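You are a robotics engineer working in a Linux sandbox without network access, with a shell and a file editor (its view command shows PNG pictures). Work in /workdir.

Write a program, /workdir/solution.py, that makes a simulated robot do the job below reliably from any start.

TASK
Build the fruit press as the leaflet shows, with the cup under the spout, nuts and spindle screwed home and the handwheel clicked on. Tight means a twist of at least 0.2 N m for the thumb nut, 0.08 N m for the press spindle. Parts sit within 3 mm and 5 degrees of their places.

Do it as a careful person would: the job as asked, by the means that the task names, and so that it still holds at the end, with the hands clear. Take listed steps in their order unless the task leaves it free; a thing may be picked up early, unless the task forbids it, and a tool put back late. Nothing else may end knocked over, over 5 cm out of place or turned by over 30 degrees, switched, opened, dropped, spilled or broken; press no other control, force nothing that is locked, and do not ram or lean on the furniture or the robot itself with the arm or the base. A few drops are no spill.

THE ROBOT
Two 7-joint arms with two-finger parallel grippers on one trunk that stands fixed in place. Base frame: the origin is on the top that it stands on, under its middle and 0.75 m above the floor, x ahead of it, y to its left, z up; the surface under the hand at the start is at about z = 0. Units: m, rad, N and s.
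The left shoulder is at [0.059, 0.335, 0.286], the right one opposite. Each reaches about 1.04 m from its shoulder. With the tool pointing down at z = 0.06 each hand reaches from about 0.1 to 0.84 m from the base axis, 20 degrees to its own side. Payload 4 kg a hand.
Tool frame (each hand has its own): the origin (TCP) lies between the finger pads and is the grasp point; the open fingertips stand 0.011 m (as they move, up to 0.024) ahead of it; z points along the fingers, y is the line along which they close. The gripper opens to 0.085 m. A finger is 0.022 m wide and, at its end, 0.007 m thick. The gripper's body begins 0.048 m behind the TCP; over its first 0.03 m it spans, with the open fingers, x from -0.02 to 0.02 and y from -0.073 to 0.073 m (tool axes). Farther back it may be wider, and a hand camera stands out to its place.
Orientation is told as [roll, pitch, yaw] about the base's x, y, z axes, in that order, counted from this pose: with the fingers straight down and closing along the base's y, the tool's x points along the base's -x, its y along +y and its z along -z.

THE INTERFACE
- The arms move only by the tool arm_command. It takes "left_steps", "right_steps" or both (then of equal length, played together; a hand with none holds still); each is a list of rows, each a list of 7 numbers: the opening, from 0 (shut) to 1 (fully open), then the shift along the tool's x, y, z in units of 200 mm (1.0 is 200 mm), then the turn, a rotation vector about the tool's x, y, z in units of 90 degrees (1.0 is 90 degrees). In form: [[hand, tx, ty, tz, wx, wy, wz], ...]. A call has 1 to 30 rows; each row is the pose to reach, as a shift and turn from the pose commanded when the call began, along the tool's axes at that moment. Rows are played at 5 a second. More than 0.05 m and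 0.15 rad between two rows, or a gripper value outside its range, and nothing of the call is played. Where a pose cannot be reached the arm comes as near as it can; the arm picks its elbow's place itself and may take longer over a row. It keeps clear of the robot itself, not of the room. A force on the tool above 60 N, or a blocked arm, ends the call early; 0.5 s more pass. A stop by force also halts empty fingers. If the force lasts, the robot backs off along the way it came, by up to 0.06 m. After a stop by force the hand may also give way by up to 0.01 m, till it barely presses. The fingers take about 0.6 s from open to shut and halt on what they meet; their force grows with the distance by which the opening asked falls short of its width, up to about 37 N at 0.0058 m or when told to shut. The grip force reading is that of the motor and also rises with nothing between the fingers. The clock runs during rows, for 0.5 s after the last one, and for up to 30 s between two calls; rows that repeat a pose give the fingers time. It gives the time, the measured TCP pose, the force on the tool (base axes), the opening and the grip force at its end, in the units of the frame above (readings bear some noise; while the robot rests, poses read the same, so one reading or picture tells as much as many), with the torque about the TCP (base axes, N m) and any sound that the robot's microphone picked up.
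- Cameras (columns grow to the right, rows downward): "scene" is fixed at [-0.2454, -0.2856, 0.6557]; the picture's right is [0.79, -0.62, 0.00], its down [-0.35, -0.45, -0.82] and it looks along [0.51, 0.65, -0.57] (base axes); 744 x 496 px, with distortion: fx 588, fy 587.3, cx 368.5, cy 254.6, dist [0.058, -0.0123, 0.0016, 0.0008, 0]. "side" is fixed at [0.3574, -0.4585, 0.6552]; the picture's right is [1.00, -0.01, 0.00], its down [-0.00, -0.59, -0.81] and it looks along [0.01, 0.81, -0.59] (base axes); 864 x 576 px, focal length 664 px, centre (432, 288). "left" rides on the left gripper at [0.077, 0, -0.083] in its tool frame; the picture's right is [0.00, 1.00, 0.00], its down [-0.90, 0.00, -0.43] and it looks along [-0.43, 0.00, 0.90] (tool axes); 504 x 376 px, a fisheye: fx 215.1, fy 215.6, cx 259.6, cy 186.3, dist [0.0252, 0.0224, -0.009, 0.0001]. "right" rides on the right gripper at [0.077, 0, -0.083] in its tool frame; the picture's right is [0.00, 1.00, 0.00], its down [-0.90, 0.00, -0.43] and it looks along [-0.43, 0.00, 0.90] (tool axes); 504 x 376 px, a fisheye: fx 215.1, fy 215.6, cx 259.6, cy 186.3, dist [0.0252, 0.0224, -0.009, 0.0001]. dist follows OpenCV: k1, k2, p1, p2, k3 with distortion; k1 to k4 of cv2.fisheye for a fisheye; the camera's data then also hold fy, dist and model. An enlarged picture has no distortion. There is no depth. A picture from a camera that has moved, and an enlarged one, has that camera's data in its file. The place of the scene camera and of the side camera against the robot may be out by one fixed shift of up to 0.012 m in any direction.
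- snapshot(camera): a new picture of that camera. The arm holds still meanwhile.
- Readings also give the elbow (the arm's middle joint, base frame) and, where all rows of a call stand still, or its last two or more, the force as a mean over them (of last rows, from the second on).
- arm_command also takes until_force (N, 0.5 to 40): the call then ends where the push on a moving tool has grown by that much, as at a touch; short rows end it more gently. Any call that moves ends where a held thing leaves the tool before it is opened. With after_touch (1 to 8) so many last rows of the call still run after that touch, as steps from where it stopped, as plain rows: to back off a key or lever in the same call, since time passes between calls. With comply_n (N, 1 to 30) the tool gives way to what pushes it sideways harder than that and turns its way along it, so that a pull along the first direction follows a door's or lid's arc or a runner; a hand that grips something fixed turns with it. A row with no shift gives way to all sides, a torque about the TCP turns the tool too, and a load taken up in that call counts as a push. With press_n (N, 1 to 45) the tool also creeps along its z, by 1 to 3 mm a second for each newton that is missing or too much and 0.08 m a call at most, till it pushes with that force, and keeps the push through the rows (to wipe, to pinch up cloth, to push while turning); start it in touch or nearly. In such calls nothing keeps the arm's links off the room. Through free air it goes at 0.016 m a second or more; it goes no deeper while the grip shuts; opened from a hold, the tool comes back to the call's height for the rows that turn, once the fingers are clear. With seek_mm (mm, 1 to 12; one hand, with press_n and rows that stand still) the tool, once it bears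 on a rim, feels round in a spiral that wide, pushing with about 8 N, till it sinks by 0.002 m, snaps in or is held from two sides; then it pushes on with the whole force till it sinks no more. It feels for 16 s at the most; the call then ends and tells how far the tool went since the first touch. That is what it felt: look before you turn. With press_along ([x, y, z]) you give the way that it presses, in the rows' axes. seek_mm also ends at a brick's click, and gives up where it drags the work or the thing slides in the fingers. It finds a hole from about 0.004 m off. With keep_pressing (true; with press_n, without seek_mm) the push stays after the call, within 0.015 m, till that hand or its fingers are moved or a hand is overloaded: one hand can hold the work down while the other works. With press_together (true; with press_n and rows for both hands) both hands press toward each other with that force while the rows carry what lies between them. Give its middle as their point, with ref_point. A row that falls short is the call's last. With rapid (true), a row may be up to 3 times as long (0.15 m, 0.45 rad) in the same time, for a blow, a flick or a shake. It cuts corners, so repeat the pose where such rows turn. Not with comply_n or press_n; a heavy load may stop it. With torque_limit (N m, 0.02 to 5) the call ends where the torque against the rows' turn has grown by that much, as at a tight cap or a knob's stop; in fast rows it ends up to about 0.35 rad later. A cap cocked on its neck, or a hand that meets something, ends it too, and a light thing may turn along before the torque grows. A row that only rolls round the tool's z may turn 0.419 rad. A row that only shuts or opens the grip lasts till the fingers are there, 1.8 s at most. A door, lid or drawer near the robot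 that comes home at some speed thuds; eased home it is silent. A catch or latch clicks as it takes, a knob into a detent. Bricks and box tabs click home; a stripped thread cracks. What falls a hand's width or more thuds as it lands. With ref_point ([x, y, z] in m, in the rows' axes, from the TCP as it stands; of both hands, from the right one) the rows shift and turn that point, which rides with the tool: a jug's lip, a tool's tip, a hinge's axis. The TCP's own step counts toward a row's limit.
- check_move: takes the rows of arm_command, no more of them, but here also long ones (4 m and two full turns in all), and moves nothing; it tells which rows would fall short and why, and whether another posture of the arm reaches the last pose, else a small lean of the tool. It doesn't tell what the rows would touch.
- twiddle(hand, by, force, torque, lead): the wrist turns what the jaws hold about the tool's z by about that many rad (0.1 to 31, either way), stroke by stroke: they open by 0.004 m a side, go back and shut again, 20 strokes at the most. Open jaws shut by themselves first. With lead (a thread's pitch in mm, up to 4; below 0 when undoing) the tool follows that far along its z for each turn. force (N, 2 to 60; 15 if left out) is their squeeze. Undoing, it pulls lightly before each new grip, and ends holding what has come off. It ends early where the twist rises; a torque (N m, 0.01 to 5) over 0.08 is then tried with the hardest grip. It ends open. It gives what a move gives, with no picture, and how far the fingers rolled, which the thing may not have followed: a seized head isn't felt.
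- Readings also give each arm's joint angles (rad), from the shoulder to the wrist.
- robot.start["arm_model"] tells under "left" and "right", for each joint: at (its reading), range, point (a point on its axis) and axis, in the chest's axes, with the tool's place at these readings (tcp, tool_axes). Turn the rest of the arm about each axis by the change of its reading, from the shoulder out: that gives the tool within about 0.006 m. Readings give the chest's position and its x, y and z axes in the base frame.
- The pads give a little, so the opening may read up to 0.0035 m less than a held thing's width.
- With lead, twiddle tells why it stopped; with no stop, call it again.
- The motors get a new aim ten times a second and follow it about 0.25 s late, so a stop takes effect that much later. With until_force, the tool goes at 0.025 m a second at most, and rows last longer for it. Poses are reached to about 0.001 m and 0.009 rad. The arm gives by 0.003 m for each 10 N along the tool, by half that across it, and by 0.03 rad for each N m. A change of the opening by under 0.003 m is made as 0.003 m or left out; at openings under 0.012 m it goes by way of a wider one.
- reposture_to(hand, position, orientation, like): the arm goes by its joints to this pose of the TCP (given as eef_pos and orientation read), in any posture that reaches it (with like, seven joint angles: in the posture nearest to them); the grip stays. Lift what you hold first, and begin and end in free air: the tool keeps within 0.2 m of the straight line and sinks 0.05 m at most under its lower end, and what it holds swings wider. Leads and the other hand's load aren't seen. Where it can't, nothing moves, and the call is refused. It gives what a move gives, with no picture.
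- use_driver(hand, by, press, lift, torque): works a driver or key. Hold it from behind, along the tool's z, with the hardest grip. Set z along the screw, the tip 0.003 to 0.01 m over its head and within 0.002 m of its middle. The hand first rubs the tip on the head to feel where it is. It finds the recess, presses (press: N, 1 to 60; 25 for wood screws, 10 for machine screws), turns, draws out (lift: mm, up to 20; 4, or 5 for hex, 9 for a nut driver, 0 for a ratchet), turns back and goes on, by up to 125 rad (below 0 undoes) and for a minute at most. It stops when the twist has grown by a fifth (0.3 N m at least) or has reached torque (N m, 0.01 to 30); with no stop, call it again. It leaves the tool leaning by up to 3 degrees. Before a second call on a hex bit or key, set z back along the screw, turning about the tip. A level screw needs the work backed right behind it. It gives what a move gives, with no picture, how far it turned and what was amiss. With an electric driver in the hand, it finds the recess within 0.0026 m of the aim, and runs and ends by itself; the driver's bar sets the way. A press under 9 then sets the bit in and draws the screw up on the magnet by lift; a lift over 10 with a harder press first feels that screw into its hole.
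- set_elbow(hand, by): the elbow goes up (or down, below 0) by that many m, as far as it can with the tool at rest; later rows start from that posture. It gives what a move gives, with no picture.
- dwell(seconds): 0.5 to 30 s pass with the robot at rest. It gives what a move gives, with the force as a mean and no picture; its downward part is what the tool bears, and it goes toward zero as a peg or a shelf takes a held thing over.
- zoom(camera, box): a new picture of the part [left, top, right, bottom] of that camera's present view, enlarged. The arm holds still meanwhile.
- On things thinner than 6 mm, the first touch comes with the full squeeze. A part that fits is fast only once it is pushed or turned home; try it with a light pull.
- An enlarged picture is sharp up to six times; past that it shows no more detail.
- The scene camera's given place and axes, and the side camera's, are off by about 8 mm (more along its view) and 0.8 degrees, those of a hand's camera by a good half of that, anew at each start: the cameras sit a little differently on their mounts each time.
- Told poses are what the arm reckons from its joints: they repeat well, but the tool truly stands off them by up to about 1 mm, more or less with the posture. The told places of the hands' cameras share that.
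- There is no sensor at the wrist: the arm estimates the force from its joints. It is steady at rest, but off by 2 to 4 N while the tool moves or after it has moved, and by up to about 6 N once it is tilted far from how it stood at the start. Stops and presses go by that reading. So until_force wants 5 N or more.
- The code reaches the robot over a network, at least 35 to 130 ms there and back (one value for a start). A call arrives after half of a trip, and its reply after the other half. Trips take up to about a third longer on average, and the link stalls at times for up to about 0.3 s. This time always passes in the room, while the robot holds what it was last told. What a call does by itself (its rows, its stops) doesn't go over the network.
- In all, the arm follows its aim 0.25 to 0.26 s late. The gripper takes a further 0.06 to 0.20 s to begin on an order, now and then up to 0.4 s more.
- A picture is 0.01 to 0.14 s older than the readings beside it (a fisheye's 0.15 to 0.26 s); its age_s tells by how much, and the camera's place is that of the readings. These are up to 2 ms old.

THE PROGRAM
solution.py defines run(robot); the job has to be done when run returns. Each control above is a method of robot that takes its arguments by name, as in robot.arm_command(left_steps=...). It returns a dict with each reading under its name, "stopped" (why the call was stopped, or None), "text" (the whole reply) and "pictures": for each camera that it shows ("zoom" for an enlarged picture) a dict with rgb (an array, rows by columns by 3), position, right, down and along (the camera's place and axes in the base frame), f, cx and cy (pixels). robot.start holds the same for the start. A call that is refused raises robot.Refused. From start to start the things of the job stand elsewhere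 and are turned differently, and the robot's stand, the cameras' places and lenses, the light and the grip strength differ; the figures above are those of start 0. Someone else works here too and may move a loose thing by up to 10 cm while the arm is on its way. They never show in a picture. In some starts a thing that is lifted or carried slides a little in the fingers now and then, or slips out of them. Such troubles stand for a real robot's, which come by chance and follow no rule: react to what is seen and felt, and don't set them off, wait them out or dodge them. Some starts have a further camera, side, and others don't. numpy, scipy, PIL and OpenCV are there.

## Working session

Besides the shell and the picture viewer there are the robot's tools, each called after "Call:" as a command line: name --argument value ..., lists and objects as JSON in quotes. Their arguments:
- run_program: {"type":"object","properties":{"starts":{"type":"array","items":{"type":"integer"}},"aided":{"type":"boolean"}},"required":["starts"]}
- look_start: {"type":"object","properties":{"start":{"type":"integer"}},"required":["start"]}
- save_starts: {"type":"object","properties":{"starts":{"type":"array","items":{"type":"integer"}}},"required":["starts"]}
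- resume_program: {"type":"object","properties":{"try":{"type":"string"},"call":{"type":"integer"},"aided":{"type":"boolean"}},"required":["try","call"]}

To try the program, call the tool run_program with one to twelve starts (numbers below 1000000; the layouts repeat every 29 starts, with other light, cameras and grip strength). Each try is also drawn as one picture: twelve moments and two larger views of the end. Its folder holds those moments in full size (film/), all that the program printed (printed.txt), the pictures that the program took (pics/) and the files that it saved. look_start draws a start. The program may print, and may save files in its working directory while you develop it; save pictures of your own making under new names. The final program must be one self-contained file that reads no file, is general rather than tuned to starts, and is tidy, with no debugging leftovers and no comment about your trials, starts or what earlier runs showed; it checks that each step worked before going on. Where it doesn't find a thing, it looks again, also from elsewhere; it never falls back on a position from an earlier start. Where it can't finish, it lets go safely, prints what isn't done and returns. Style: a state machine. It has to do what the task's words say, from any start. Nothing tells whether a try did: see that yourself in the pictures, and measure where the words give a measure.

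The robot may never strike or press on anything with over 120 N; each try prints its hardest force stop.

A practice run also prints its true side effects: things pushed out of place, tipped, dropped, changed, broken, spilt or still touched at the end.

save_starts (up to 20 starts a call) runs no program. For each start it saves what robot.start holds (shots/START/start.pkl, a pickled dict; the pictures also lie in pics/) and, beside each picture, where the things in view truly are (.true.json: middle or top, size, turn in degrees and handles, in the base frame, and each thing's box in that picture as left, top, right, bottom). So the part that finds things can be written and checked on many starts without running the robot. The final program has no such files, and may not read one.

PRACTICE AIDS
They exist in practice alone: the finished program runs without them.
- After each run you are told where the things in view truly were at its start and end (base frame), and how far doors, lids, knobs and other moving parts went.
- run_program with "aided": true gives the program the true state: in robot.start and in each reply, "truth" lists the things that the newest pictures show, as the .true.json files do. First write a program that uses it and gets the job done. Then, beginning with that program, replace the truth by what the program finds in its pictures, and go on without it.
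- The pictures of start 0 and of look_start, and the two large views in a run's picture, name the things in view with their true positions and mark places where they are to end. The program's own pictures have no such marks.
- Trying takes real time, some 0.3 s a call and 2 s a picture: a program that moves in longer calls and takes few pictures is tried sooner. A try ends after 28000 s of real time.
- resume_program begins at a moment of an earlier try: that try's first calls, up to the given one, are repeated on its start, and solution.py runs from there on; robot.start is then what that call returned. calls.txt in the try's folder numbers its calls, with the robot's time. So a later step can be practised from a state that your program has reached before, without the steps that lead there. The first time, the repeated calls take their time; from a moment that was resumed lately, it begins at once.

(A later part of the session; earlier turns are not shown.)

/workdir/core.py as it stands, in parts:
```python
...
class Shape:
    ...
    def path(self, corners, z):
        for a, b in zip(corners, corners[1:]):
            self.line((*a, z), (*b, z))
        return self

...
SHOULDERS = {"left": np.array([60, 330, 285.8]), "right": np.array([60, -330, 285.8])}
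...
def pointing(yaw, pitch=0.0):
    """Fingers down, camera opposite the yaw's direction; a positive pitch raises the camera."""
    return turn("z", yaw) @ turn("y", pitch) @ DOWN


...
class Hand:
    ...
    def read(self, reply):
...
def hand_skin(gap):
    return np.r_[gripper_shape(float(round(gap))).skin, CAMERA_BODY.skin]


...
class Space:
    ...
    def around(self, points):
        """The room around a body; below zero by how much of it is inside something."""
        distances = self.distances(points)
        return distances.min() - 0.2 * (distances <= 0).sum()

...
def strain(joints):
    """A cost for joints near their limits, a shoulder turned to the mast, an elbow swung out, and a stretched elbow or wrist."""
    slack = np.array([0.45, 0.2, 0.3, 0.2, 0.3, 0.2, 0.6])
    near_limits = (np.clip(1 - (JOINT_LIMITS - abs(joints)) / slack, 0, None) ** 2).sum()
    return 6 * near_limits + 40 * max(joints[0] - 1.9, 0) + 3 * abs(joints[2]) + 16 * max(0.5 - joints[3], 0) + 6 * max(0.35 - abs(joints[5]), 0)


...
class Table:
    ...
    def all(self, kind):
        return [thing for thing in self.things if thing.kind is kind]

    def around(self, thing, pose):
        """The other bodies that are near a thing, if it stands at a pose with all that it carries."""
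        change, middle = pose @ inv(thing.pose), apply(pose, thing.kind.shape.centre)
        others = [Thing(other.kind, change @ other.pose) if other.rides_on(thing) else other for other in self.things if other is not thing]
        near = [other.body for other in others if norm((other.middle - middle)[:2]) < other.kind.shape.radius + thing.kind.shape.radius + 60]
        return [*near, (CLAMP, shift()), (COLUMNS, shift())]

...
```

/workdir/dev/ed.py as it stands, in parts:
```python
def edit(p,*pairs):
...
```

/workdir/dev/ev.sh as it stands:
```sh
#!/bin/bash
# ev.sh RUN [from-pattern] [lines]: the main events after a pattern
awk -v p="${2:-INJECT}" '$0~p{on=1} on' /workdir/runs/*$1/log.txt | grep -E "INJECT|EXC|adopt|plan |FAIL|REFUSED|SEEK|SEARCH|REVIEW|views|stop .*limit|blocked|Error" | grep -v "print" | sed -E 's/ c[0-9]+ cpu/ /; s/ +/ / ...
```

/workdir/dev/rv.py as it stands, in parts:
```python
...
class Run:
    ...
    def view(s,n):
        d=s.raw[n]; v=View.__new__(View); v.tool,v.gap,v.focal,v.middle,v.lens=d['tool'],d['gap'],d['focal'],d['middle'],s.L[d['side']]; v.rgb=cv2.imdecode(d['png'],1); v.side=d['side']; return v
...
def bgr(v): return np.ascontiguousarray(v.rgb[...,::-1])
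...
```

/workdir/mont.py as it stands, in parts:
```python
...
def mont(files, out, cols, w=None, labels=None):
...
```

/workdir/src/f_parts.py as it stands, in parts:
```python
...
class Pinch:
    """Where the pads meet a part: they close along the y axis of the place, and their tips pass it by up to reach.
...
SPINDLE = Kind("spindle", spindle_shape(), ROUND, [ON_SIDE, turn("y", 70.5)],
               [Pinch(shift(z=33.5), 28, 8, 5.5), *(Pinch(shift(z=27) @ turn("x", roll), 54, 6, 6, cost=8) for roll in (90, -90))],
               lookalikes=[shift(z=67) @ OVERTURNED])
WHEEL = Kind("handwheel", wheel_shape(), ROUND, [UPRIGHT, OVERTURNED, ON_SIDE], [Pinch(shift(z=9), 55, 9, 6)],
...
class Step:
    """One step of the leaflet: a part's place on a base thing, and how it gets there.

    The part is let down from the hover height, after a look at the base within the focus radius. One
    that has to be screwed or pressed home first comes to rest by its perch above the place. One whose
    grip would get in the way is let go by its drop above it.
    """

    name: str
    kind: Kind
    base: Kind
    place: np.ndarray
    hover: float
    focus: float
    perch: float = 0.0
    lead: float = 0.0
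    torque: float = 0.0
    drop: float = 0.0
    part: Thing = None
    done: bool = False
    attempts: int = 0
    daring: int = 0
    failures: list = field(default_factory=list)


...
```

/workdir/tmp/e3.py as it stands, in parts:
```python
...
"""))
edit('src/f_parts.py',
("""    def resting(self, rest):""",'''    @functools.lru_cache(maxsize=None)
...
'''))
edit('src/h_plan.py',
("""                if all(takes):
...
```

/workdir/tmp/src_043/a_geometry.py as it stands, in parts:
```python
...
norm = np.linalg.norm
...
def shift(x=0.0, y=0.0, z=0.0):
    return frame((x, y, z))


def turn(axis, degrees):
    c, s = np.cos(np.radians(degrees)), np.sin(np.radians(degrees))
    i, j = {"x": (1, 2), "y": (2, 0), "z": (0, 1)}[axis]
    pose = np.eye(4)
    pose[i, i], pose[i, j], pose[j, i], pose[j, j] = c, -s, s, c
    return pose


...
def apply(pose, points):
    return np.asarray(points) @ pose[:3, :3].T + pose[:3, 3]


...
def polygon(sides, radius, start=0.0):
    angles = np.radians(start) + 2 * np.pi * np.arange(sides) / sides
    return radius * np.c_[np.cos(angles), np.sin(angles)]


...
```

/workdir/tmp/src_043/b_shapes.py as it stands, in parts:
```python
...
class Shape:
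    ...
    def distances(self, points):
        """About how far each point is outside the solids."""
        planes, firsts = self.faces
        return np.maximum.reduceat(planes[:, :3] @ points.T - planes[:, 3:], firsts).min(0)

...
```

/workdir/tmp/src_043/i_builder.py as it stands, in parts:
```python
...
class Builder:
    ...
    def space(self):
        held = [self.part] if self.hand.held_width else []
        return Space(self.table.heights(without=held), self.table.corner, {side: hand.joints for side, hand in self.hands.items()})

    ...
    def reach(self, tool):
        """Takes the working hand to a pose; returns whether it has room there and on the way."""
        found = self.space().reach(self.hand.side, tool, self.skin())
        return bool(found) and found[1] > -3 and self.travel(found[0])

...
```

```bash
cd /workdir; rm -rf runs/044*/pics; grep -c INJECT runs/044*/log.txt | tr '\n' ' '; echo; for s in 79 80 76 71; do echo "== $s"; bash dev/ev.sh 044_start$s INJECT 42 170; done
```

```text
runs/044_start63/log.txt:1 runs/044_start71/log.txt:4 runs/044_start76/log.txt:2 runs/044_start78/log.txt:5 runs/044_start79/log.txt:3 runs/044_start80/log.txt:3 runs/044_start81/log.txt:4 runs/044_start82/log.txt:2 runs/044_start83/log.txt:2 runs/044_start84/log.txt:0 runs/044_start85/log.txt:2 runs/044_start86/log.txt:2 
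== 79
[735 129] INJECT yoke 0.62 [300 409 218 -0 1 -96]
[739 129] EXC Slipped injected
[740 129] REVIEW yoke left [301 409 90 ]
[762 130] views [143, 144, 145]
[762 134] adopt True yoke 0.85 [187 424 -0 0 0 81] next ['0.74', '0.32']
[762 135] plan yoke yoke left cost 8 w 30 lean 24 24 [187 424 -0 0 0 -98] [375 397 166 0 0 -90]
[821 138] plan thumb_nut_1 nut left cost 1 w 27 lean 0 0 [254 81 0 0 0 -90 ] [374 314 190 0 0 179]
[852 140] INJECT nut 0.76 [ 371 247 199 -0 -0 -158]
[855 140] EXC Slipped injected
[857 140] REVIEW thumb nut 1 left [371 247 25 ]
[881 141] views [157, 158, 159]
[881 144] adopt True nut 0.98 [414 243 -0 0 0 0 ] next ['0.59', '0.55']
[881 145] plan thumb_nut_1 nut left cost 4 w 27 lean 0 0 [414 243 -0 0 0 165 ] [374 314 190 0 0 179]
[940 147] SEEK
[1134 151] plan thumb_nut_2 nut left cost 0 w 27 lean 0 0 [ 275 644 0 0 0 -120 ] [ 375 480 190 0 0 -150]
[1380 161] plan spindle spindle left cost 21 w 28 lean 18 18 RELAY [ 506 23 14 -180 90 -50] [460 244 14 135 90 0 ]
[1431 163] plan spindle spindle left cost 12 w 28 lean 30 60 [ 454 250 14 -180 -90 -135] [375 398 172 0 0 104]
[1620 168] plan handwheel handwheel left cost 0 w 55 lean 0 0 [535 146 0 0 0 120 ] [ 375 397 204 0 0 -165]
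[1653 169] INJECT handwheel 0.60 [461 323 219 -0 0 165]
[1657 169] EXC Slipped injected
[1659 169] REVIEW handwheel left [462 323 25 ]
[1682 170] views [244, 245, 246]
[1682 185] adopt True handwheel 0.91 [465 322 21 178 18 -5] next ['0.25', '-0.05']
[1682 197] EXC Setback no hand can take the handwheel to its place
[1682 197] REVIEW handwheel left [462 322 25 ]
[1737 198] views [247, 248, 249]
[1737 212] EXC Setback no hand can take the handwheel to its place
[1737 212] REVIEW handwheel left [462 322 25 ]
[1779 213] views [250, 251, 252]
[1779 228] EXC Setback no hand can take the handwheel to its place
[1779 228] REVIEW handwheel left [462 322 25 ]
[1823 230] views [253, 254, 255]
[1823 246] EXC Setback no hand can take the handwheel to its place
[1823 246] REVIEW handwheel left [462 322 25 ]
[1864 247] views [256, 257, 258]
[1864 261] plan handwheel handwheel left cost 67 w 55 lean 18 54 RELAY [465 322 21 174 18 -17] [225 533 27 90 90 0 ]
[1889 261] EXC Setback the hand touched something on its way
[1890 261] REVIEW handwheel left [462 322 25 ]
[1909 262] views [260, 261, 262]
[1909 276] plan handwheel handwheel left cost 74 w 55 lean 18 54 RELAY [465 321 21 174 18 -17] [225 533 27 90 90 0 ]
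[1936 277] EXC Setback the hand touched something on its way
[1938 277] REVIEW handwheel left [461 322 25 ]
== 80
[1344 129] INJECT spindle 0.46 [ 303 -193 31 -113 -82 -92]
[1348 129] EXC Slipped injected
[1349 129] REVIEW spindle left [ 329 -209 25 ]
[1377 130] views [197, 198, 199]
[1377 149] adopt True spindle 0.80 [ 296 -203 15 150 84 121 ] next ['0.67', '0.66']
[1377 150] plan spindle spindle right cost 14 w 28 lean 35 60 [ 296 -203 15 180 -85 -29] [405 23 172 0 0 133]
[1594 154] plan handwheel handwheel right cost 0 w 55 lean 0 0 [ 566 -279 0 0 0 -172] [ 404 23 204 0 0 -136]
[1620 155] INJECT handwheel 0.36 [ 535 -159 216 0 0 -159]
[1624 155] EXC Slipped injected
[1626 155] REVIEW handwheel right [ 534 -159 25 ]
[1648 157] views [224, 225, 226]
[1648 160] adopt False handwheel 0.52 [ 545 -159 21 6 63 179] next ['0.36', '0.32']
[1648 160] SEARCH handwheel left 
[1684 167] adopt False handwheel 0.37 [ 523 -156 27 179 90 179] next ['0.28', '0.22']
[1684 167] SEARCH handwheel right 
[1684 167] REVIEW handwheel right [375 24 90 ]
[1716 168] views [257, 258, 259]
[1716 174] adopt False handwheel 0.06 [429 -5 201 158 70 -28] next ['0.05', '0.05']
[1716 174] REVIEW handwheel right [ 220 -201 25 ]
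[1750 175] views [260, 261, 262]
[1750 176] adopt False handwheel 0.00 [ 534 -159 216 0 0 -159] next []
[1750 176] REVIEW handwheel right [ 534 -159 25 ]
[1780 177] views [263, 264, 265]
[1780 181] adopt True handwheel 0.91 [ 546 -156 24 -8 58 169] next ['0.40', '0.36']
[1780 181] plan handwheel handwheel left cost 15 w 55 lean 35 24 [ 546 -156 24 0 -59 -0] [404 23 204 0 0 133]
[1814 183] INJECT handwheel 0.63 [488 -19 266 -23 -17 96]
[1818 183] EXC Slipped injected
[1819 183] REVIEW handwheel left [484 -22 90 ]
[1849 184] views [269, 270, 271]
[1849 201] adopt True handwheel 0.73 [505 18 19 179 0 -45] next ['0.39', '-0.00']
[1849 216] EXC Setback no hand can take the handwheel to its place
[1849 216] REVIEW handwheel right [505 18 25 ]
[1908 217] views [272, 273, 274]
[1908 231] EXC Setback no hand can take the handwheel to its place
[1908 231] REVIEW handwheel right [505 18 25 ]
[1957 233] views [275, 276, 277]
[1957 246] EXC Setback no hand can take the handwheel to its place
[1957 246] REVIEW handwheel left [505 18 25 ]
[2001 247] views [278, 279, 280]
[2001 261] EXC Setback no hand can take the handwheel to its place
[2001 261] REVIEW handwheel left [505 18 25 ]
[2044 262] views [281, 282, 283]
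== 76
[874 136] INJECT nut -0.14 [193 385 35 -0 -0 -75]
[878 136] EXC Slipped injected
[880 136] REVIEW thumb nut 1 right [193 385 25 ]
[908 138] views [155, 156, 157]
[908 140] adopt True nut 0.99 [192 385 0 0 0 0 ] next ['0.58', '0.55']
[908 141] plan thumb_nut_1 nut right cost 8 w 27 lean 24 24 [192 385 0 0 0 -75 ] [ 372 392 190 0 0 -111]
[1174 147] plan thumb_nut_2 nut left cost 1 w 27 lean 0 0 [ 44 614 0 0 0 -90 ] [ 391 556 190 0 0 -141]
[1429 153] plan spindle spindle left cost 12 w 28 lean 30 60 [455 89 14 180 -90 84] [382 474 172 0 0 113]
[1477 154] INJECT spindle 0.86 [399 429 252 22 -7 120]
[1480 154] EXC Slipped injected
[1482 154] REVIEW spindle left [410 432 90 ]
[1506 155] views [213, 214, 215]
[1506 157] adopt True spindle 0.91 [470 591 4 0 70 -82 ] next ['0.30', '0.19']
[1506 184] plan spindle spindle left cost 45 w 54 lean 20 9 RELAY [470 591 4 67 -28 18] [362 312 14 90 -45 45 ]
[1572 184] EXC Setback the fingers did not close on the spindle
[1574 184] REVIEW spindle left [474 566 25 ]
[1607 186] views [218, 219, 220]
[1607 214] plan spindle spindle left cost 46 w 54 lean 20 9 RELAY [470 591 4 67 -28 18] [362 312 14 90 -45 45 ]
[1654 239] plan spindle spindle left cost 51 w 54 lean 20 9 RELAY [472 586 4 67 -28 17] [378 309 14 90 -45 45 ]
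[1700 239] EXC Setback the fingers did not close on the spindle
[1702 239] REVIEW spindle left [475 560 25 ]
[1733 240] views [224, 225, 226]
[1733 270] plan spindle spindle left cost 57 w 54 lean 20 9 RELAY [471 586 4 67 -28 18] [377 309 14 90 -45 45 ]
[1778 299] EXC Setback no hand can take the spindle to its place
[1810 299] REVIEW spindle left [480 539 25 ]
[1836 300] views [228, 229, 230]
[1836 330] plan spindle spindle left cost 60 w 54 lean 21 20 RELAY [ 484 514 26 116 41 -153] [ 429 284 4 67 28 -100]
[1869 352] EXC Setback no hand can take the spindle to its place
[1892 352] REVIEW spindle left [494 553 25 ]
[1924 353] views [232, 233, 234]
[1924 382] plan spindle spindle left cost 46 w 54 lean 23 3 RELAY [ 490 578 4 -70 0 -171] [406 313 14 -90 -15 180 ]
[1959 420] plan spindle spindle left cost 59 w 54 lean 23 20 RELAY [ 501 514 26 125 54 -140] [ 234 581 4 63 41 -153]
[2010 421] EXC Setback the fingers did not close on the spindle
[2012 421] REVIEW spindle left [496 540 25 ]
[2049 423] views [238, 239, 240]
[2049 468] plan spindle spindle left cost 50 w 54 lean 24 19 RELAY [ 500 514 26 -143 -65 61] [419 286 4 -54 -54 60 ]
[2108 469] EXC Setback the fingers did not close on the spindle
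[2110 469] REVIEW spindle left [499 542 25 ]
[2131 470] views [243, 244, 245]
== 71
[818 113] INJECT plunger 0.01 [ 392 -109 195 -0 0 128]
[822 113] EXC Slipped injected
[823 113] REVIEW plunger left [ 392 -109 25 ]
[850 114] views [132, 133, 134]
[850 117] adopt True plunger 0.93 [ 393 -108 -1 0 0 7] next ['0.32', '0.23']
[850 117] plan plunger plunger right cost 0 w 18 lean 0 0 [ 393 -108 -1 0 0 -127] [ 357 58 76 0 0 -121]
[914 120] plan yoke yoke right cost 6 w 30 lean 0 0 [ 131 2 -0 0 0 -120] [357 56 166 0 0 -91]
[935 121] EXC Setback the fingers did not close on the yoke
[937 121] REVIEW yoke right [129 2 25 ]
[960 123] views [145, 146, 147]
[960 124] v147 many yoke FAIL 0.11 (0.11 0.19 of 4) -> [ 131 4 -2 -1 -1 -121 ]
[960 128] adopt True yoke 0.88 [ 78 -64 -1 0 0 58] next ['0.71', '0.32']
[960 128] plan yoke yoke left cost 19 w 30 lean 24 24 [ 78 -64 -1 0 0 58] [357 56 166 0 0 88]
[1003 130] INJECT yoke 0.66 [165 -30 338 -1 14 75]
[1006 130] EXC Slipped injected
[1006 130] REVIEW yoke left [165 -27 25 ]
[1036 131] views [151, 152, 153]
[1036 137] adopt True yoke 0.80 [156 -40 -1 0 0 76] next ['0.47', '0.28']
[1036 137] plan yoke yoke left cost 2 w 30 lean 0 0 [156 -40 -1 0 0 76] [357 56 166 0 0 88]
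[1094 139] plan thumb_nut_1 nut right cost 0 w 27 lean 0 0 [ 184 130 0 0 0 -105 ] [ 356 -24 190 0 0 -136 ]
[1344 145] plan thumb_nut_2 nut right cost 0 w 27 lean 0 0 [ 87 162 0 0 0 -90 ] [ 358 140 190 0 0 -121 ]
[1381 146] INJECT nut 0.99 [ 355 141 238 -0 -0 -120]
[1385 146] EXC Slipped injected
[1387 146] REVIEW thumb nut 2 right [355 142 90 ]
[1421 148] views [191, 192, 193]
[1421 160] adopt True nut 0.91 [334 311 -2 -0 -1 -91] next ['0.47', '0.46']
[1421 160] plan thumb_nut_2 nut left cost 1 w 27 lean 1 0 [334 311 -2 1 -0 178] [358 140 190 0 0 149 ]
[1684 166] plan spindle spindle right cost 11 w 28 lean 30 60 [ 151 -194 14 0 -90 175] [357 57 172 0 0 -46 ]
[1731 167] INJECT spindle 0.75 [310 -3 263 -33 -15 -63]
[1735 167] EXC Slipped injected
[1735 167] REVIEW spindle right [321 8 90 ]
[1760 168] views [223, 224, 225]
[1760 171] adopt True spindle 0.84 [ 218 -2 12 -179 90 -158] next ['0.57', '0.56']
[1760 192] EXC Setback no hand can take the spindle to its place
[1760 192] REVIEW spindle right [243 7 90 ]
[1812 193] views [226, 227, 228]
[1812 199] plan spindle spindle left cost 21 w 28 lean 18 37 RELAY [ 218 -2 12 -180 90 -158] [179 159 4 0 70 45 ]
[1849 200] EXC Setback the fingers met something on their way round the spindle
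[1851 200] REVIEW spindle left [244 8 90 ]
[1873 201] views [231, 232, 233]
[1873 209] plan spindle spindle right cost 28 w 28 lean 18 18 RELAY [ 218 -1 12 -180 -90 20] [ 178 159 14 -135 -90 0 ]
[1905 210] EXC Setback the fingers met something on their way round the spindle
```

```bash
cd /workdir; export OMP_NUM_THREADS=1 OPENCV_FOR_THREADS_NUM=1; python3 - <<'E'
import sys; sys.path.insert(0,'dev')
from rv import *
ims=[];lab=[]
for r,ns in (('044_start79',(244,245,246)),('044_start80',(272,273,274)),('044_start76',(213,214,215)),('044_start71',(226,227,228))):
    R=Run(r)
    for n in ns: ims.append(bgr(R.view(n))); lab.append(f'{r[-2:]}:{n}')
mont(ims,'tmp/m.png',3,None,lab)
E
cat src/e_space.py
```

```text
# ----------------------------------------------------------------------------------- free space

MAP_ORIGIN, MAP_CELL, MAP_SIZE = np.array([-160.0, -900.0]), 2.5, (400, 780)
MAST = np.array([0, 0, 90.0]), np.array([-210, 0, 900.0])
CLAMP = Shape().rod(52, 0, 80).prism(rectangle(-120, 72, -32, 32), 0, 108)
COLUMNS = Shape().rod(45, 0, 330, SHOULDERS["left"][:2]).rod(45, 0, 330, SHOULDERS["right"][:2])


def cells_of(points):
    """Row and column of the map's cell under each point."""
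    cells = np.rint((points[..., :2] - MAP_ORIGIN) / MAP_CELL).astype(int)
    return cells[..., 0].clip(0, MAP_SIZE[0] - 1), cells[..., 1].clip(0, MAP_SIZE[1] - 1)


def height_map(things):
    """The height of the highest solid over each cell."""
    heights = np.zeros(MAP_SIZE, np.float32)
    solids = [apply(pose, vertices) for shape, pose in things for vertices, _ in shape.solids]
    for vertices in sorted(solids, key=lambda solid: solid[:, 2].max()):
        hull = cv2.convexHull(np.column_stack(cells_of(vertices)[::-1]).astype(np.int32))
        cv2.fillConvexPoly(heights, hull, float(vertices[:, 2].max()))
    return heights


def hand_skin(gap):
    return np.r_[gripper_shape(float(round(gap))).skin, CAMERA_BODY.skin]


def links(side, joints):
    """The arm's column, upper arm, forearm and wrist, each as two ends and a radius."""
    elbow, wrist, tool = forward(side, joints)
    shoulder = SHOULDERS[side]
    return [(shoulder * (1, 1, 0), shoulder, 52), (shoulder, elbow, 60), (elbow, wrist, 56), (wrist, apply(tool, (0, 0, -150)), 48)]


class Space:
    """The room that one arm has: among the things on the table, the walls, the mast and the other arm."""

    LAYER, CEILING, AMPLE = 4.0, 412.0, 90.0

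    def __init__(self, heights, corner, postures):
        self.corner, self.postures = corner, postures
        layers, taken, beside = [], None, None
        for z in np.arange(0, self.CEILING, self.LAYER):
            if taken is None or (taken != (heights > z + 1)).any():
                taken = heights > z + 1
                beside = cv2.distanceTransform(np.uint8(~taken), cv2.DIST_L2, 5)
                beside = np.uint8(np.clip(beside - 0.5, 0, self.AMPLE / MAP_CELL) * MAP_CELL)
            layers.append(np.minimum(beside, layers[-1] + np.uint8(self.LAYER)) if layers else beside)
        self.field = np.array(layers)

    def distances(self, points):
        """From each point to the nearest thing or wall."""
        layer = (points[..., 2] / self.LAYER).astype(int).clip(0, len(self.field) - 1)
        found = self.field[(layer, *cells_of(points))].astype(float)
        return np.minimum(found, (self.corner - points[..., :2]).min(-1))

    def around(self, points):
        """The room around a body; below zero by how much of it is inside something."""
        distances = self.distances(points)
        return distances.min() - 0.2 * (distances <= 0).sum()

    def for_posture(self, side, joints, skin):
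        """The room around an arm whose hand has this skin."""
        own, other = links(side, joints), [link for name in SHOULDERS if name != side for link in links(name, self.postures[name])]
        points = apply(forward(side, joints)[2], skin)
        rooms = [self.around(points), 3 * points[:, 2].min() + 12]
        spine = np.concatenate([np.linspace(a, b, 7) for a, b, _ in own[1:]])
        radii = np.repeat([radius for _, _, radius in own[1:]], 7)
        rooms.append((self.corner - spine[1:, :2] - radii[1:, None]).min())
        rooms.append((self.distances(spine[7:]) - radii[7:]).min())
        for a, b, radius in [*other, (*MAST, 25)]:
            rooms.append((distance_to_segment(spine, a, b) - radii).min() - radius)
        for a, b, radius in [*other, (*MAST, 25), *own[:2]]:
            rooms.append(distance_to_segment(points[::9], a, b).min() - radius)
        return min(rooms)

    def reach(self, side, tool, skin):
        """The posture with most room and ease for a tool pose, and that room; None if there is none."""
        options = []
        for swivel in (0, 20, -20, 40, -40):
            joints = posture(side, tool, swivel)
            if joints is not None:
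                options.append((joints, self.for_posture(side, joints, skin)))
                if not swivel and options[0][1] > 8 and strain(joints) < 1:
                    break
        return max(options, key=lambda option: min(option[1], 15) - strain(option[0]), default=None)

    def passable(self, side, start, end, skin, margin):
        """Whether the way between two postures has the margin, or near its ends at least the room that they have."""
        count = int(norm((end - start) * (700, 600, 400, 500, 300, 330, 130)) / 14) + 2
        ends = [self.for_posture(side, joints, skin) - 1 for joints in (start, end)]
        for k in np.random.default_rng(0).permutation(count - 1) + 1:
            needed = min(margin, ends[0] + 1.5 * (k - 1), ends[1] + 1.5 * (count - k - 1))
            if self.for_posture(side, start + (end - start) * k / count, skin) < needed:
                return False
        return True

    def routes(self, side, start, end, skin):
        """Ways from one posture to another, short and roomy ones first: a straight rise, then postures to swing through.

        The last posture may lie straight above the end.
        """
        @functools.lru_cache(maxsize=None)
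        def room(joints):
            return self.for_posture(side, np.array(joints), skin)

        def stations(joints):
            tool, swivel = forward(side, joints)[2], swivel_of(side, joints)
            found = [(0, [joints])]
            for height in (50, 100, 160, 230):
                lifted = posture(side, raised(tool, height), swivel)
                if lifted is None or abs(lifted - found[-1][1][0]).max() > 0.7:
                    break
                found.append((height, [lifted]))
            found = [(height, path) for height, path in found if not height or room(tuple(path[0])) > 3]
            drawn_up = [np.r_[joints[0], lean, 0, bend, 0, wrist, joints[6]] for lean, bend, wrist in ((0.15, 1.25, 1.74), (0.3, 0.7, 1.6))]
            return found + [(height, [*path, high]) for height, path in found for high in drawn_up]

        @functools.lru_cache(maxsize=None)
        def clear(a, b, margin):
            return self.passable(side, np.array(a), np.array(b), skin, margin)

        found = [(rise, [*up, *down[::-1]], (rise + drop) / 400) for rise, up in stations(start) for drop, down in stations(end)]
        found.sort(key=lambda way: way[2] + abs(np.diff(way[1], axis=0)).max(1).sum() + 0.4 * len(way[1]))
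        for margin in (28, 12, 3):
            for rise, path, _ in found:
                stops = [*map(tuple, path)]
                if all(room(stop) > margin for stop in stops[1:-1]) and all(clear(a, b, margin) for a, b in zip(stops, stops[1:])):
                    yield rise, path[1:]


def strain(joints):
    """A cost for joints near their limits, a shoulder turned to the mast, an elbow swung out, and a stretched elbow or wrist."""
    slack = np.array([0.45, 0.2, 0.3, 0.2, 0.3, 0.2, 0.6])
    near_limits = (np.clip(1 - (JOINT_LIMITS - abs(joints)) / slack, 0, None) ** 2).sum()
    return 6 * near_limits + 40 * max(joints[0] - 1.9, 0) + 3 * abs(joints[2]) + 16 * max(0.5 - joints[3], 0) + 6 * max(0.35 - abs(joints[5]), 0)
```

View /workdir/tmp/m.png

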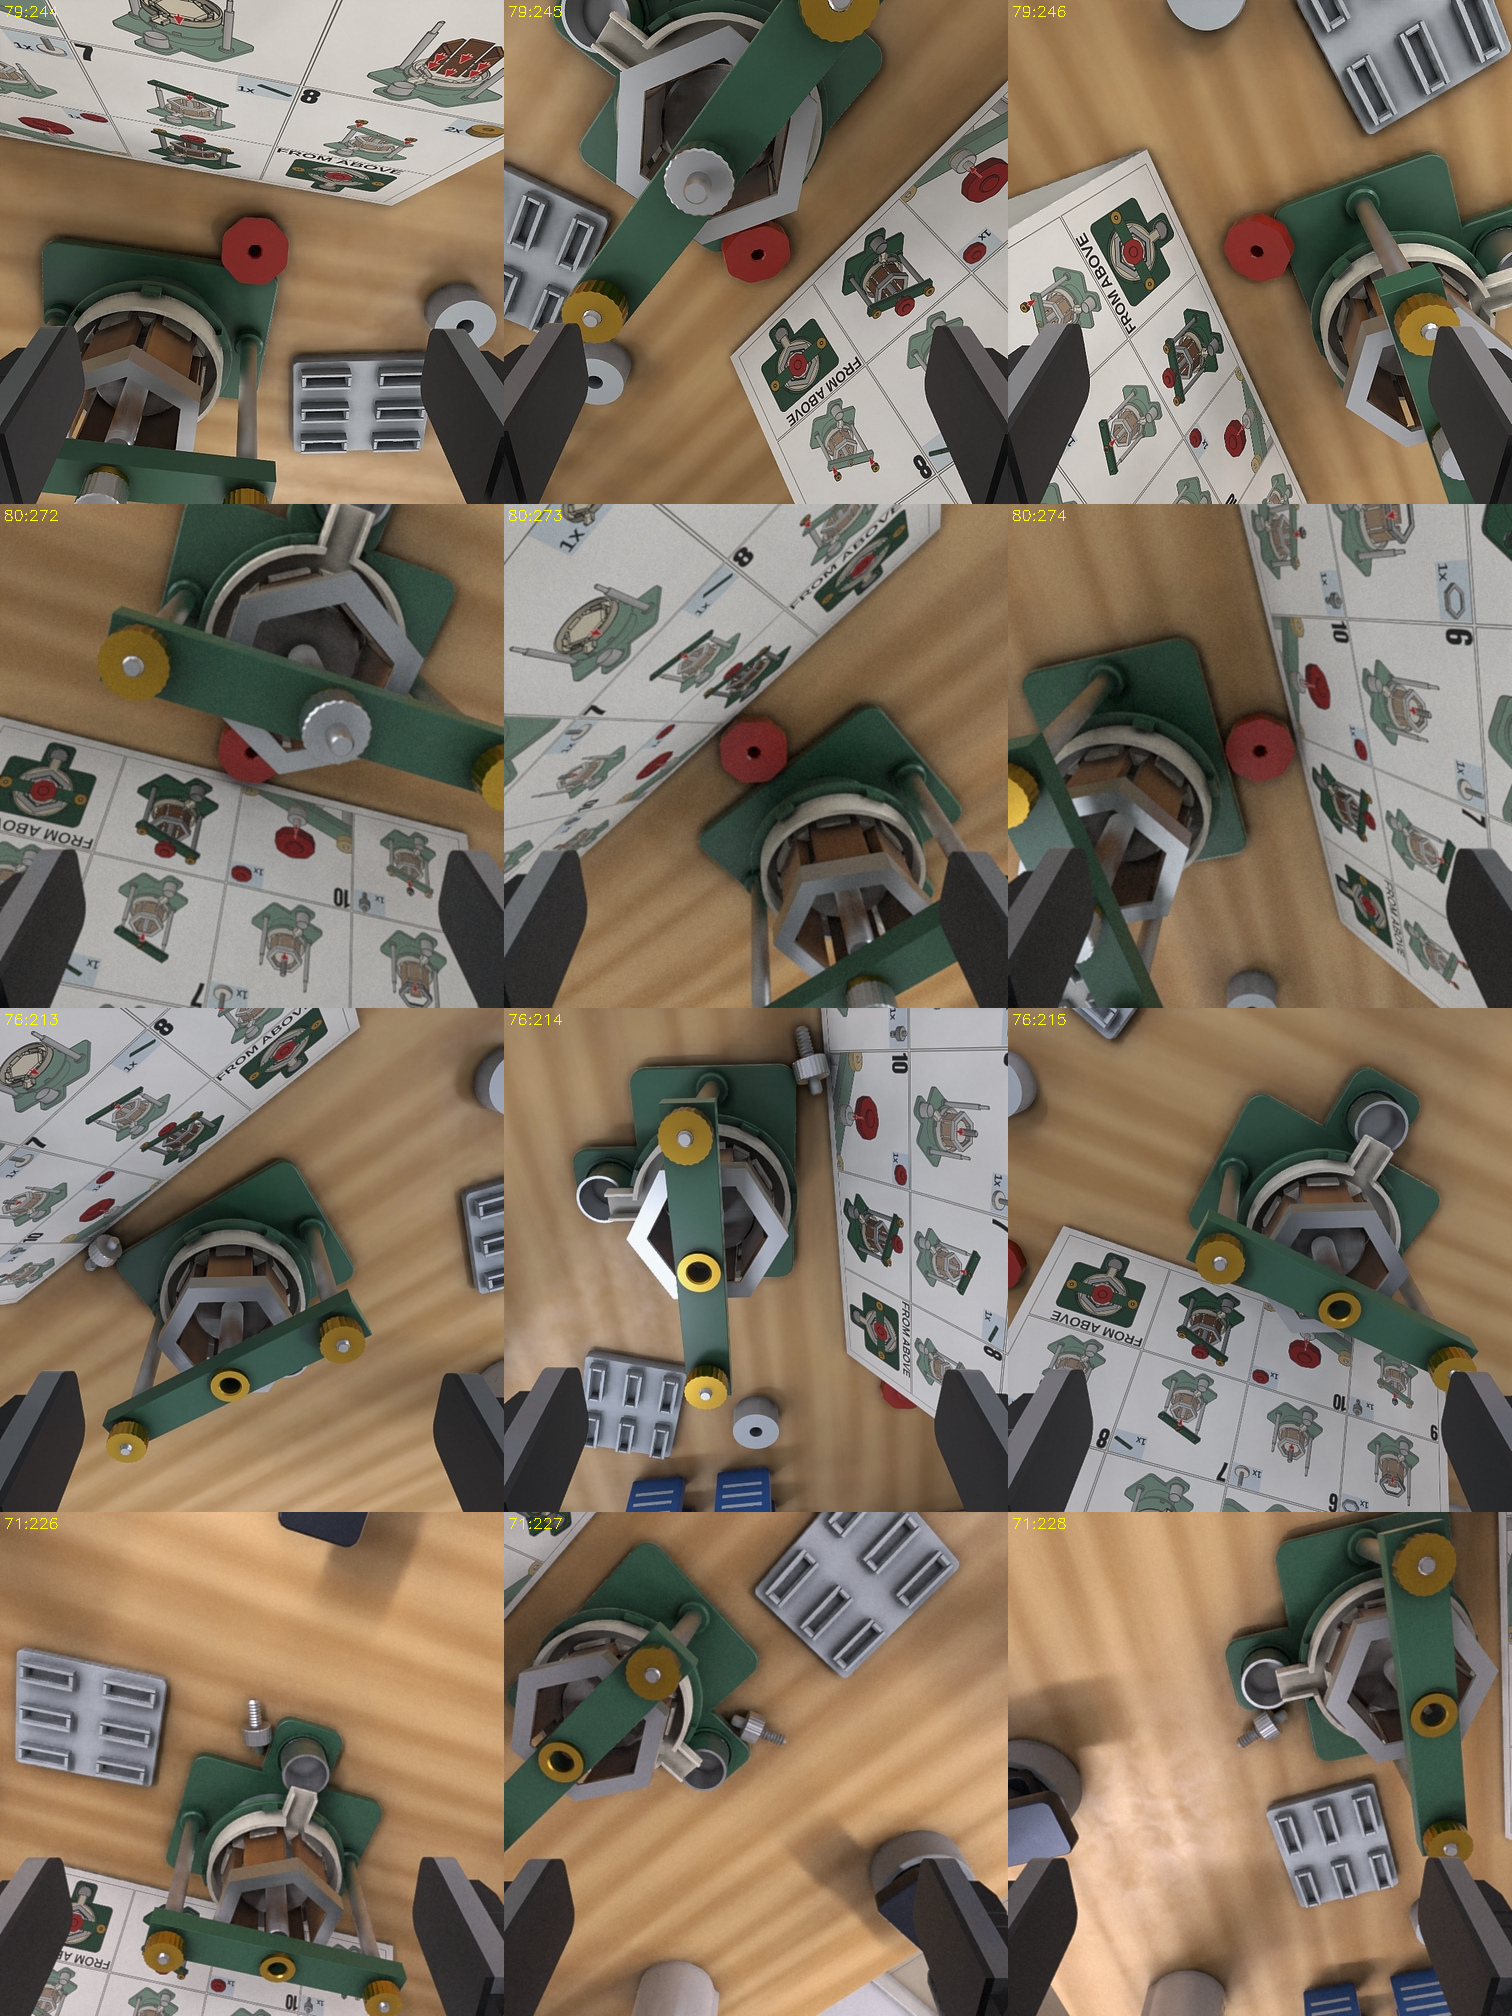

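```bash
cd /workdir; export OMP_NUM_THREADS=1 OPENCV_FOR_THREADS_NUM=1; cat src/a_geometry.py | sed -n 1,104p | grep -n "def \|^[A-Z_]* *[,=]" ; sed -n 1,75p src/b_shapes.py; sed -n 236,263p src/b_shapes.py; cat dev/pl.py
```

```text
23:def frame(position=(0, 0, 0), axes=np.eye(3)):
29:def shift(x=0.0, y=0.0, z=0.0):
33:def turn(axis, degrees):
41:def flat(x, y, yaw, z=0.0):
45:def twist(vector):
50:def untwist(pose):
54:def apply(pose, points):
58:def raised(pose, height):
62:def yaw_of(pose):
66:def angle_between(a, b):
70:def wrap(angle, period=360.0):
74:def polygon(sides, radius, start=0.0):
79:def hexagon(apothem):
83:def rectangle(x0, x1, y0, y1):
87:def spun(corners, degrees):
91:def attitudes_of(step, period):
100:def distance_to_segment(points, a, b):
# --------------------------------------------------------------------------------------- shapes


class Shape:
    """A thing's sharp edges, round sides and convex solids in its own frame, its tints, and those of its small parts."""

    SPACING = 3.0

    def __init__(self, *tints, trim=None):
        self.tints, self.trim = tints or ("grey",), trim
        self.edges = np.empty((0, 6))
        self.rounds = []
        self.solids = []

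    def line(self, a, b):
        a, b = np.array(a, float), np.array(b, float)
        count = int(np.clip(norm(b - a) / self.SPACING, 4, 30))
        share = np.arange(1, count + 1)[:, None] / (count + 1)
        along = np.tile((b - a) / norm(b - a), (count, 1))
        self.edges = np.r_[self.edges, np.c_[a + share * (b - a), along]]
        return self

    def path(self, corners, z):
        for a, b in zip(corners, corners[1:]):
            self.line((*a, z), (*b, z))
        return self

    def outline(self, corners, z):
        return self.path([*corners, corners[0]], z)

    def ring(self, radius, z, at=(0, 0), span=(0, 360)):
        count = int(np.clip(np.radians(span[1] - span[0]) * radius / self.SPACING, 24, 90))
        angles = np.radians(np.interp(np.arange(count) + 0.5, (0, count), span))
        c, s = np.cos(angles), np.sin(angles)
        self.edges = np.r_[self.edges, np.c_[at[0] + radius * c, at[1] + radius * s, z + 0 * c, -s, c, 0 * c]]
        return self

    def prism(self, corners, z0, z1):
        corners = np.array(corners, float)
        normals = (np.roll(corners, -1, 0) - corners)[:, ::-1] * (1, -1)
        normals /= norm(normals, axis=1)[:, None] * np.sign((normals * (corners - corners.mean(0))).sum())
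        planes = np.r_[np.c_[normals, 0 * normals[:, 0], (normals * corners).sum(1)], [[0, 0, 1, z1], [0, 0, -1, -z0]]]
        vertices = np.array([(*corner, z) for z in (z0, z1) for corner in corners])
        self.solids.append((vertices, planes))
        return self

    def block(self, corners, z0, z1):
        """A prism with the edges of both its faces."""
        return self.prism(corners, z0, z1).outline(corners, z0).outline(corners, z1)

    def box(self, corners, z0, z1):
        """A prism with all its edges."""
        for corner in corners:
            self.line((*corner, z0), (*corner, z1))
        return self.block(corners, z0, z1)

    def sides(self, radius, z0, z1, at=(0, 0)):
        self.rounds.append((radius, z0, z1, np.array(at, float)))
        return self

    def rod(self, radius, z0, z1, at=(0, 0)):
        return self.sides(radius, z0, z1, at).prism(polygon(24, radius) + at, z0, z1)

    def wall(self, inner, outer, z0, z1):
        """The solid between two outlines with equally many corners."""
        for k in range(len(inner)):
            self.prism([inner[k - 1], outer[k - 1], outer[k], inner[k]], z0, z1)
        return self

    def points(self, eye):
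        """Edge points with their directions, the outlines of round sides as seen from the eye included."""
        found = [self.edges]
        for radius, z0, z1, at in self.rounds:
            count = int(np.clip((z1 - z0) / 2, 4, 14))
            towards = eye[:2] - at
    return shape


def fingertip(gap):
    """How far the fingertips stand ahead of the TCP."""
    return np.sqrt(58.0**2 - (gap / 2 - 6) ** 2) - 34


@functools.lru_cache(maxsize=None)
def gripper_shape(gap):
    """The hand in the tool frame; its edges are those of the light strip on each finger pad."""
    shape, tip, half = Shape(), fingertip(gap), gap / 2
    for side in (1, -1):
        for start, end, width, outer in ((0, 6, 11, 8), (6, 28, 11, 13), (28, 38, 11, 20), (38, 44, 13, 26), (44, 52, 18, 34), (52, 66, 20, 48)):
            shape.prism(rectangle(-width, width, half, min(half + outer, 75)) * (1, side), tip - end, tip - start)
        for y in (half + 1.6, half + 6.65):
            shape.line((11, side * y, tip - 36.6), (11, side * y, tip - 2.6))
        for z in (tip - 36.6, tip - 2.6):
            shape.line((11, side * (half + 1.6), z), (11, side * (half + 6.65), z))
    knuckles = min(half + 64, 75)
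    shape.prism(rectangle(-20, 20, -knuckles, knuckles), -93, -48).prism(polygon(12, 44), -170, -80)
    shape.prism(rectangle(-56, -30, -18, 18), -118, -80).prism(rectangle(30, 80, -46, 46), -170, -135)
    return shape


CAMERA_BODY = Shape().prism(rectangle(66, 102, -16, 16), -114, -79).prism(rectangle(38, 70, -16, 16), -130, -100)


# pl.py RUN[:n] ... : plays the plan offline from a logged table
import sys,time; sys.path.insert(0,'/workdir/dev')
from rv import *
from multiprocessing import Pool
def play(tb,limit=40):
    b=Builder.__new__(Builder); b.table=tb; b.steps=leaflet_steps(); b.stand=tb.all(STAND)[0]; b.doubts=[]; b.searches=99; b.transfer=None; out=[]
    b.doubt=lambda p: State.CHOOSE
    import builtins, core; core.print=lambda *a: None
    for s in b.steps:
        b.step=s
        if b.base is None: break
        place=b.base.pose@s.place
        p=next((p for p in b.loose_parts() if p.kind is s.kind and p.on and p.is_at(place,4,6)),None)
        if p: s.part,s.done=p,True
    for _ in range(limit):
        try: r=b.choose()
        except Setback as e: out.append('SETBACK'); continue
        if r is State.FINISH: break
        if r is State.APPROACH:
            t=b.transfer; lean=lambda P: round(np.degrees(np.arccos(min(1,-(P@t.grip)[2,2]))))
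            out.append(f"{b.part.kind.name} {t.side[0]} {t.cost:.0f} w{t.pinch.width:g} {lean(t.source)}/{lean(t.goal)}"+('' if t.final else ' RELAY'))
            b.part.pose=t.goal; b.part.on=None
        if r in (State.SCREW,State.PRESS): b.complete('')
    return out
def job(a):
    r,_,n=a.partition(':'); t0=time.process_time(); out=play(Run(r).table(int(n) if n else None))
    return f'{a} {time.process_time()-t0:.0f}s: '+'; '.join(out)
if __name__=='__main__':
    with Pool(2) as p:
        for s in p.imap(job,sys.argv[1:]): print(s,flush=True)
```

```bash
cd /workdir; export OMP_NUM_THREADS=1 OPENCV_FOR_THREADS_NUM=1; grep -n "def skin" -B2 -A10 src/b_shapes.py; python3 - <<'E'
import sys; sys.path.insert(0,'dev')
from ed import edit
edit('src/f_parts.py',
('''               [Pinch(shift(z=33.5), 28, 8, 5.5), *(Pinch(shift(z=27) @ turn("x", roll), 54, 6, 6, cost=8) for roll in (90, -90))],
''','''               [Pinch(shift(z=33.5), 28, 8, 5.5), Pinch(shift(z=12), 10.6, 4, 5, cost=8), Pinch(shift(z=54), 10, 4, 5, cost=10),
                *(Pinch(shift(z=27) @ turn("x", roll), 54, 6, 6, cost=14) for roll in (90, -90))],
'''),
('''    daring: int = 0
''','''    daring: int = 0
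    drags: int = 0
'''))
s=open('src/h_plan.py').read().rstrip('\n')
s+='''

    def ways_out(self):
        """The shifts along the table that take the part past everything to where it has more room, the best first."""
        def room(point):
            return self.space.distances(np.array([(*point[:2], z) for z in (0, 40, 120)])).sum()

        skin, middle, gains = apply(self.source, self.kind.shape.skin), apply(self.source, self.kind.shape.centre), []
        needed = min(self.space.around(skin), 0) - 2
        for heading in polygon(24, 1):
            for length in range(10, 121, 10):
                way = np.r_[length * heading, 0]
                if self.space.around(skin + way) < needed:
                    break
                if length % 40 == 0:
                    gains.append((room(middle + way) - room(middle) - length / 3, way))
        return [way for gain, way in sorted(gains, key=itemgetter(0), reverse=True) if gain > 10]

    def drag(self):
        """How shut fingers can bear on the part and draw it into the open: the hand, its pose and the shift; or None."""
        points, skin = apply(self.source, self.kind.shape.skin), hand_skin(0)
        top = points[np.argmax(points[:, 2] - norm((points - apply(self.source, self.kind.shape.centre))[:, :2], axis=1) / 2)]
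        tools = []
        for pitch, roll in sorted(product((0, 20, -20, 40, -40), (0, 15, -15)), key=norm):
            for yaw in range(0, 360, 15):
                attitude = pointing(yaw, pitch) @ turn("x", roll)
                tips = apply(attitude, skin)
                tools.append(shift(*top - tips[tips[:, 2] < tips[:, 2].min() + 1].mean(0)) @ attitude)
        tools = [tool for tool in tools if self.space.around(apply(tool, skin)) > 2]
        for way, tool in product(self.ways_out(), tools):
            stations = [shift(*way * share) @ tool for share in np.linspace(0, 1, 7)]
            if all(self.space.around(apply(station, skin)) > 2 for station in stations):
                for side in SHOULDERS:
                    ends = [self.space.reach(side, station, skin) for station in stations[::6]]
                    if all(end and end[1] > 2 and strain(end[0]) < 3 for end in ends) and abs(ends[0][0] - ends[1][0]).max() < 0.7:
                        return side, tool, way
        return None
'''
open('src/h_plan.py','w').write(s)
E
sed -n 1,22p src/a_geometry.py; head -3 src/i_builder.py | cat -A | cut -c1-40; tail -c 30 tmp/src_043/h_plan.py | cat -A
```

```text
115-
116-    @functools.cached_property
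117:    def skin(self):
118-        """Points all over the solids' surfaces."""
119-        found = [self.vertices]
120-        for vertices, planes in self.solids:
121-            ticks = [np.linspace(low, high, int((high - low) / 7) + 2) for low, high in zip(vertices.min(0), vertices.max(0))]
122-            grid = np.stack(np.meshgrid(*ticks), -1).reshape(-1, 3)
123-            depth = (planes[:, 3] - grid @ planes[:, :3].T).min(1)
124-            found.append(grid[(depth > -0.01) & (depth < 3)])
125-        return np.concatenate(found)
126-
127-    @functools.cached_property
"""Builds the fruit press.

The hand cameras survey the table and find every part by its edges. A state machine then takes the
parts in the leaflet's order: look, grip, carry, fit, check. Lengths are in mm and poses are 4 x 4
matrices in the base frame; angles are in degrees, except for joints and rotation vectors (rad).
"""
import functools
from dataclasses import dataclass, field, replace
from enum import Enum, auto
from operator import itemgetter

import cv2
import numpy as np
from scipy import ndimage
from scipy.spatial.transform import Rotation

# ------------------------------------------------------------------------------------- geometry

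inv = np.linalg.inv
norm = np.linalg.norm


$
$
# --------------------------------------
n: option.cost, default=None)$
```

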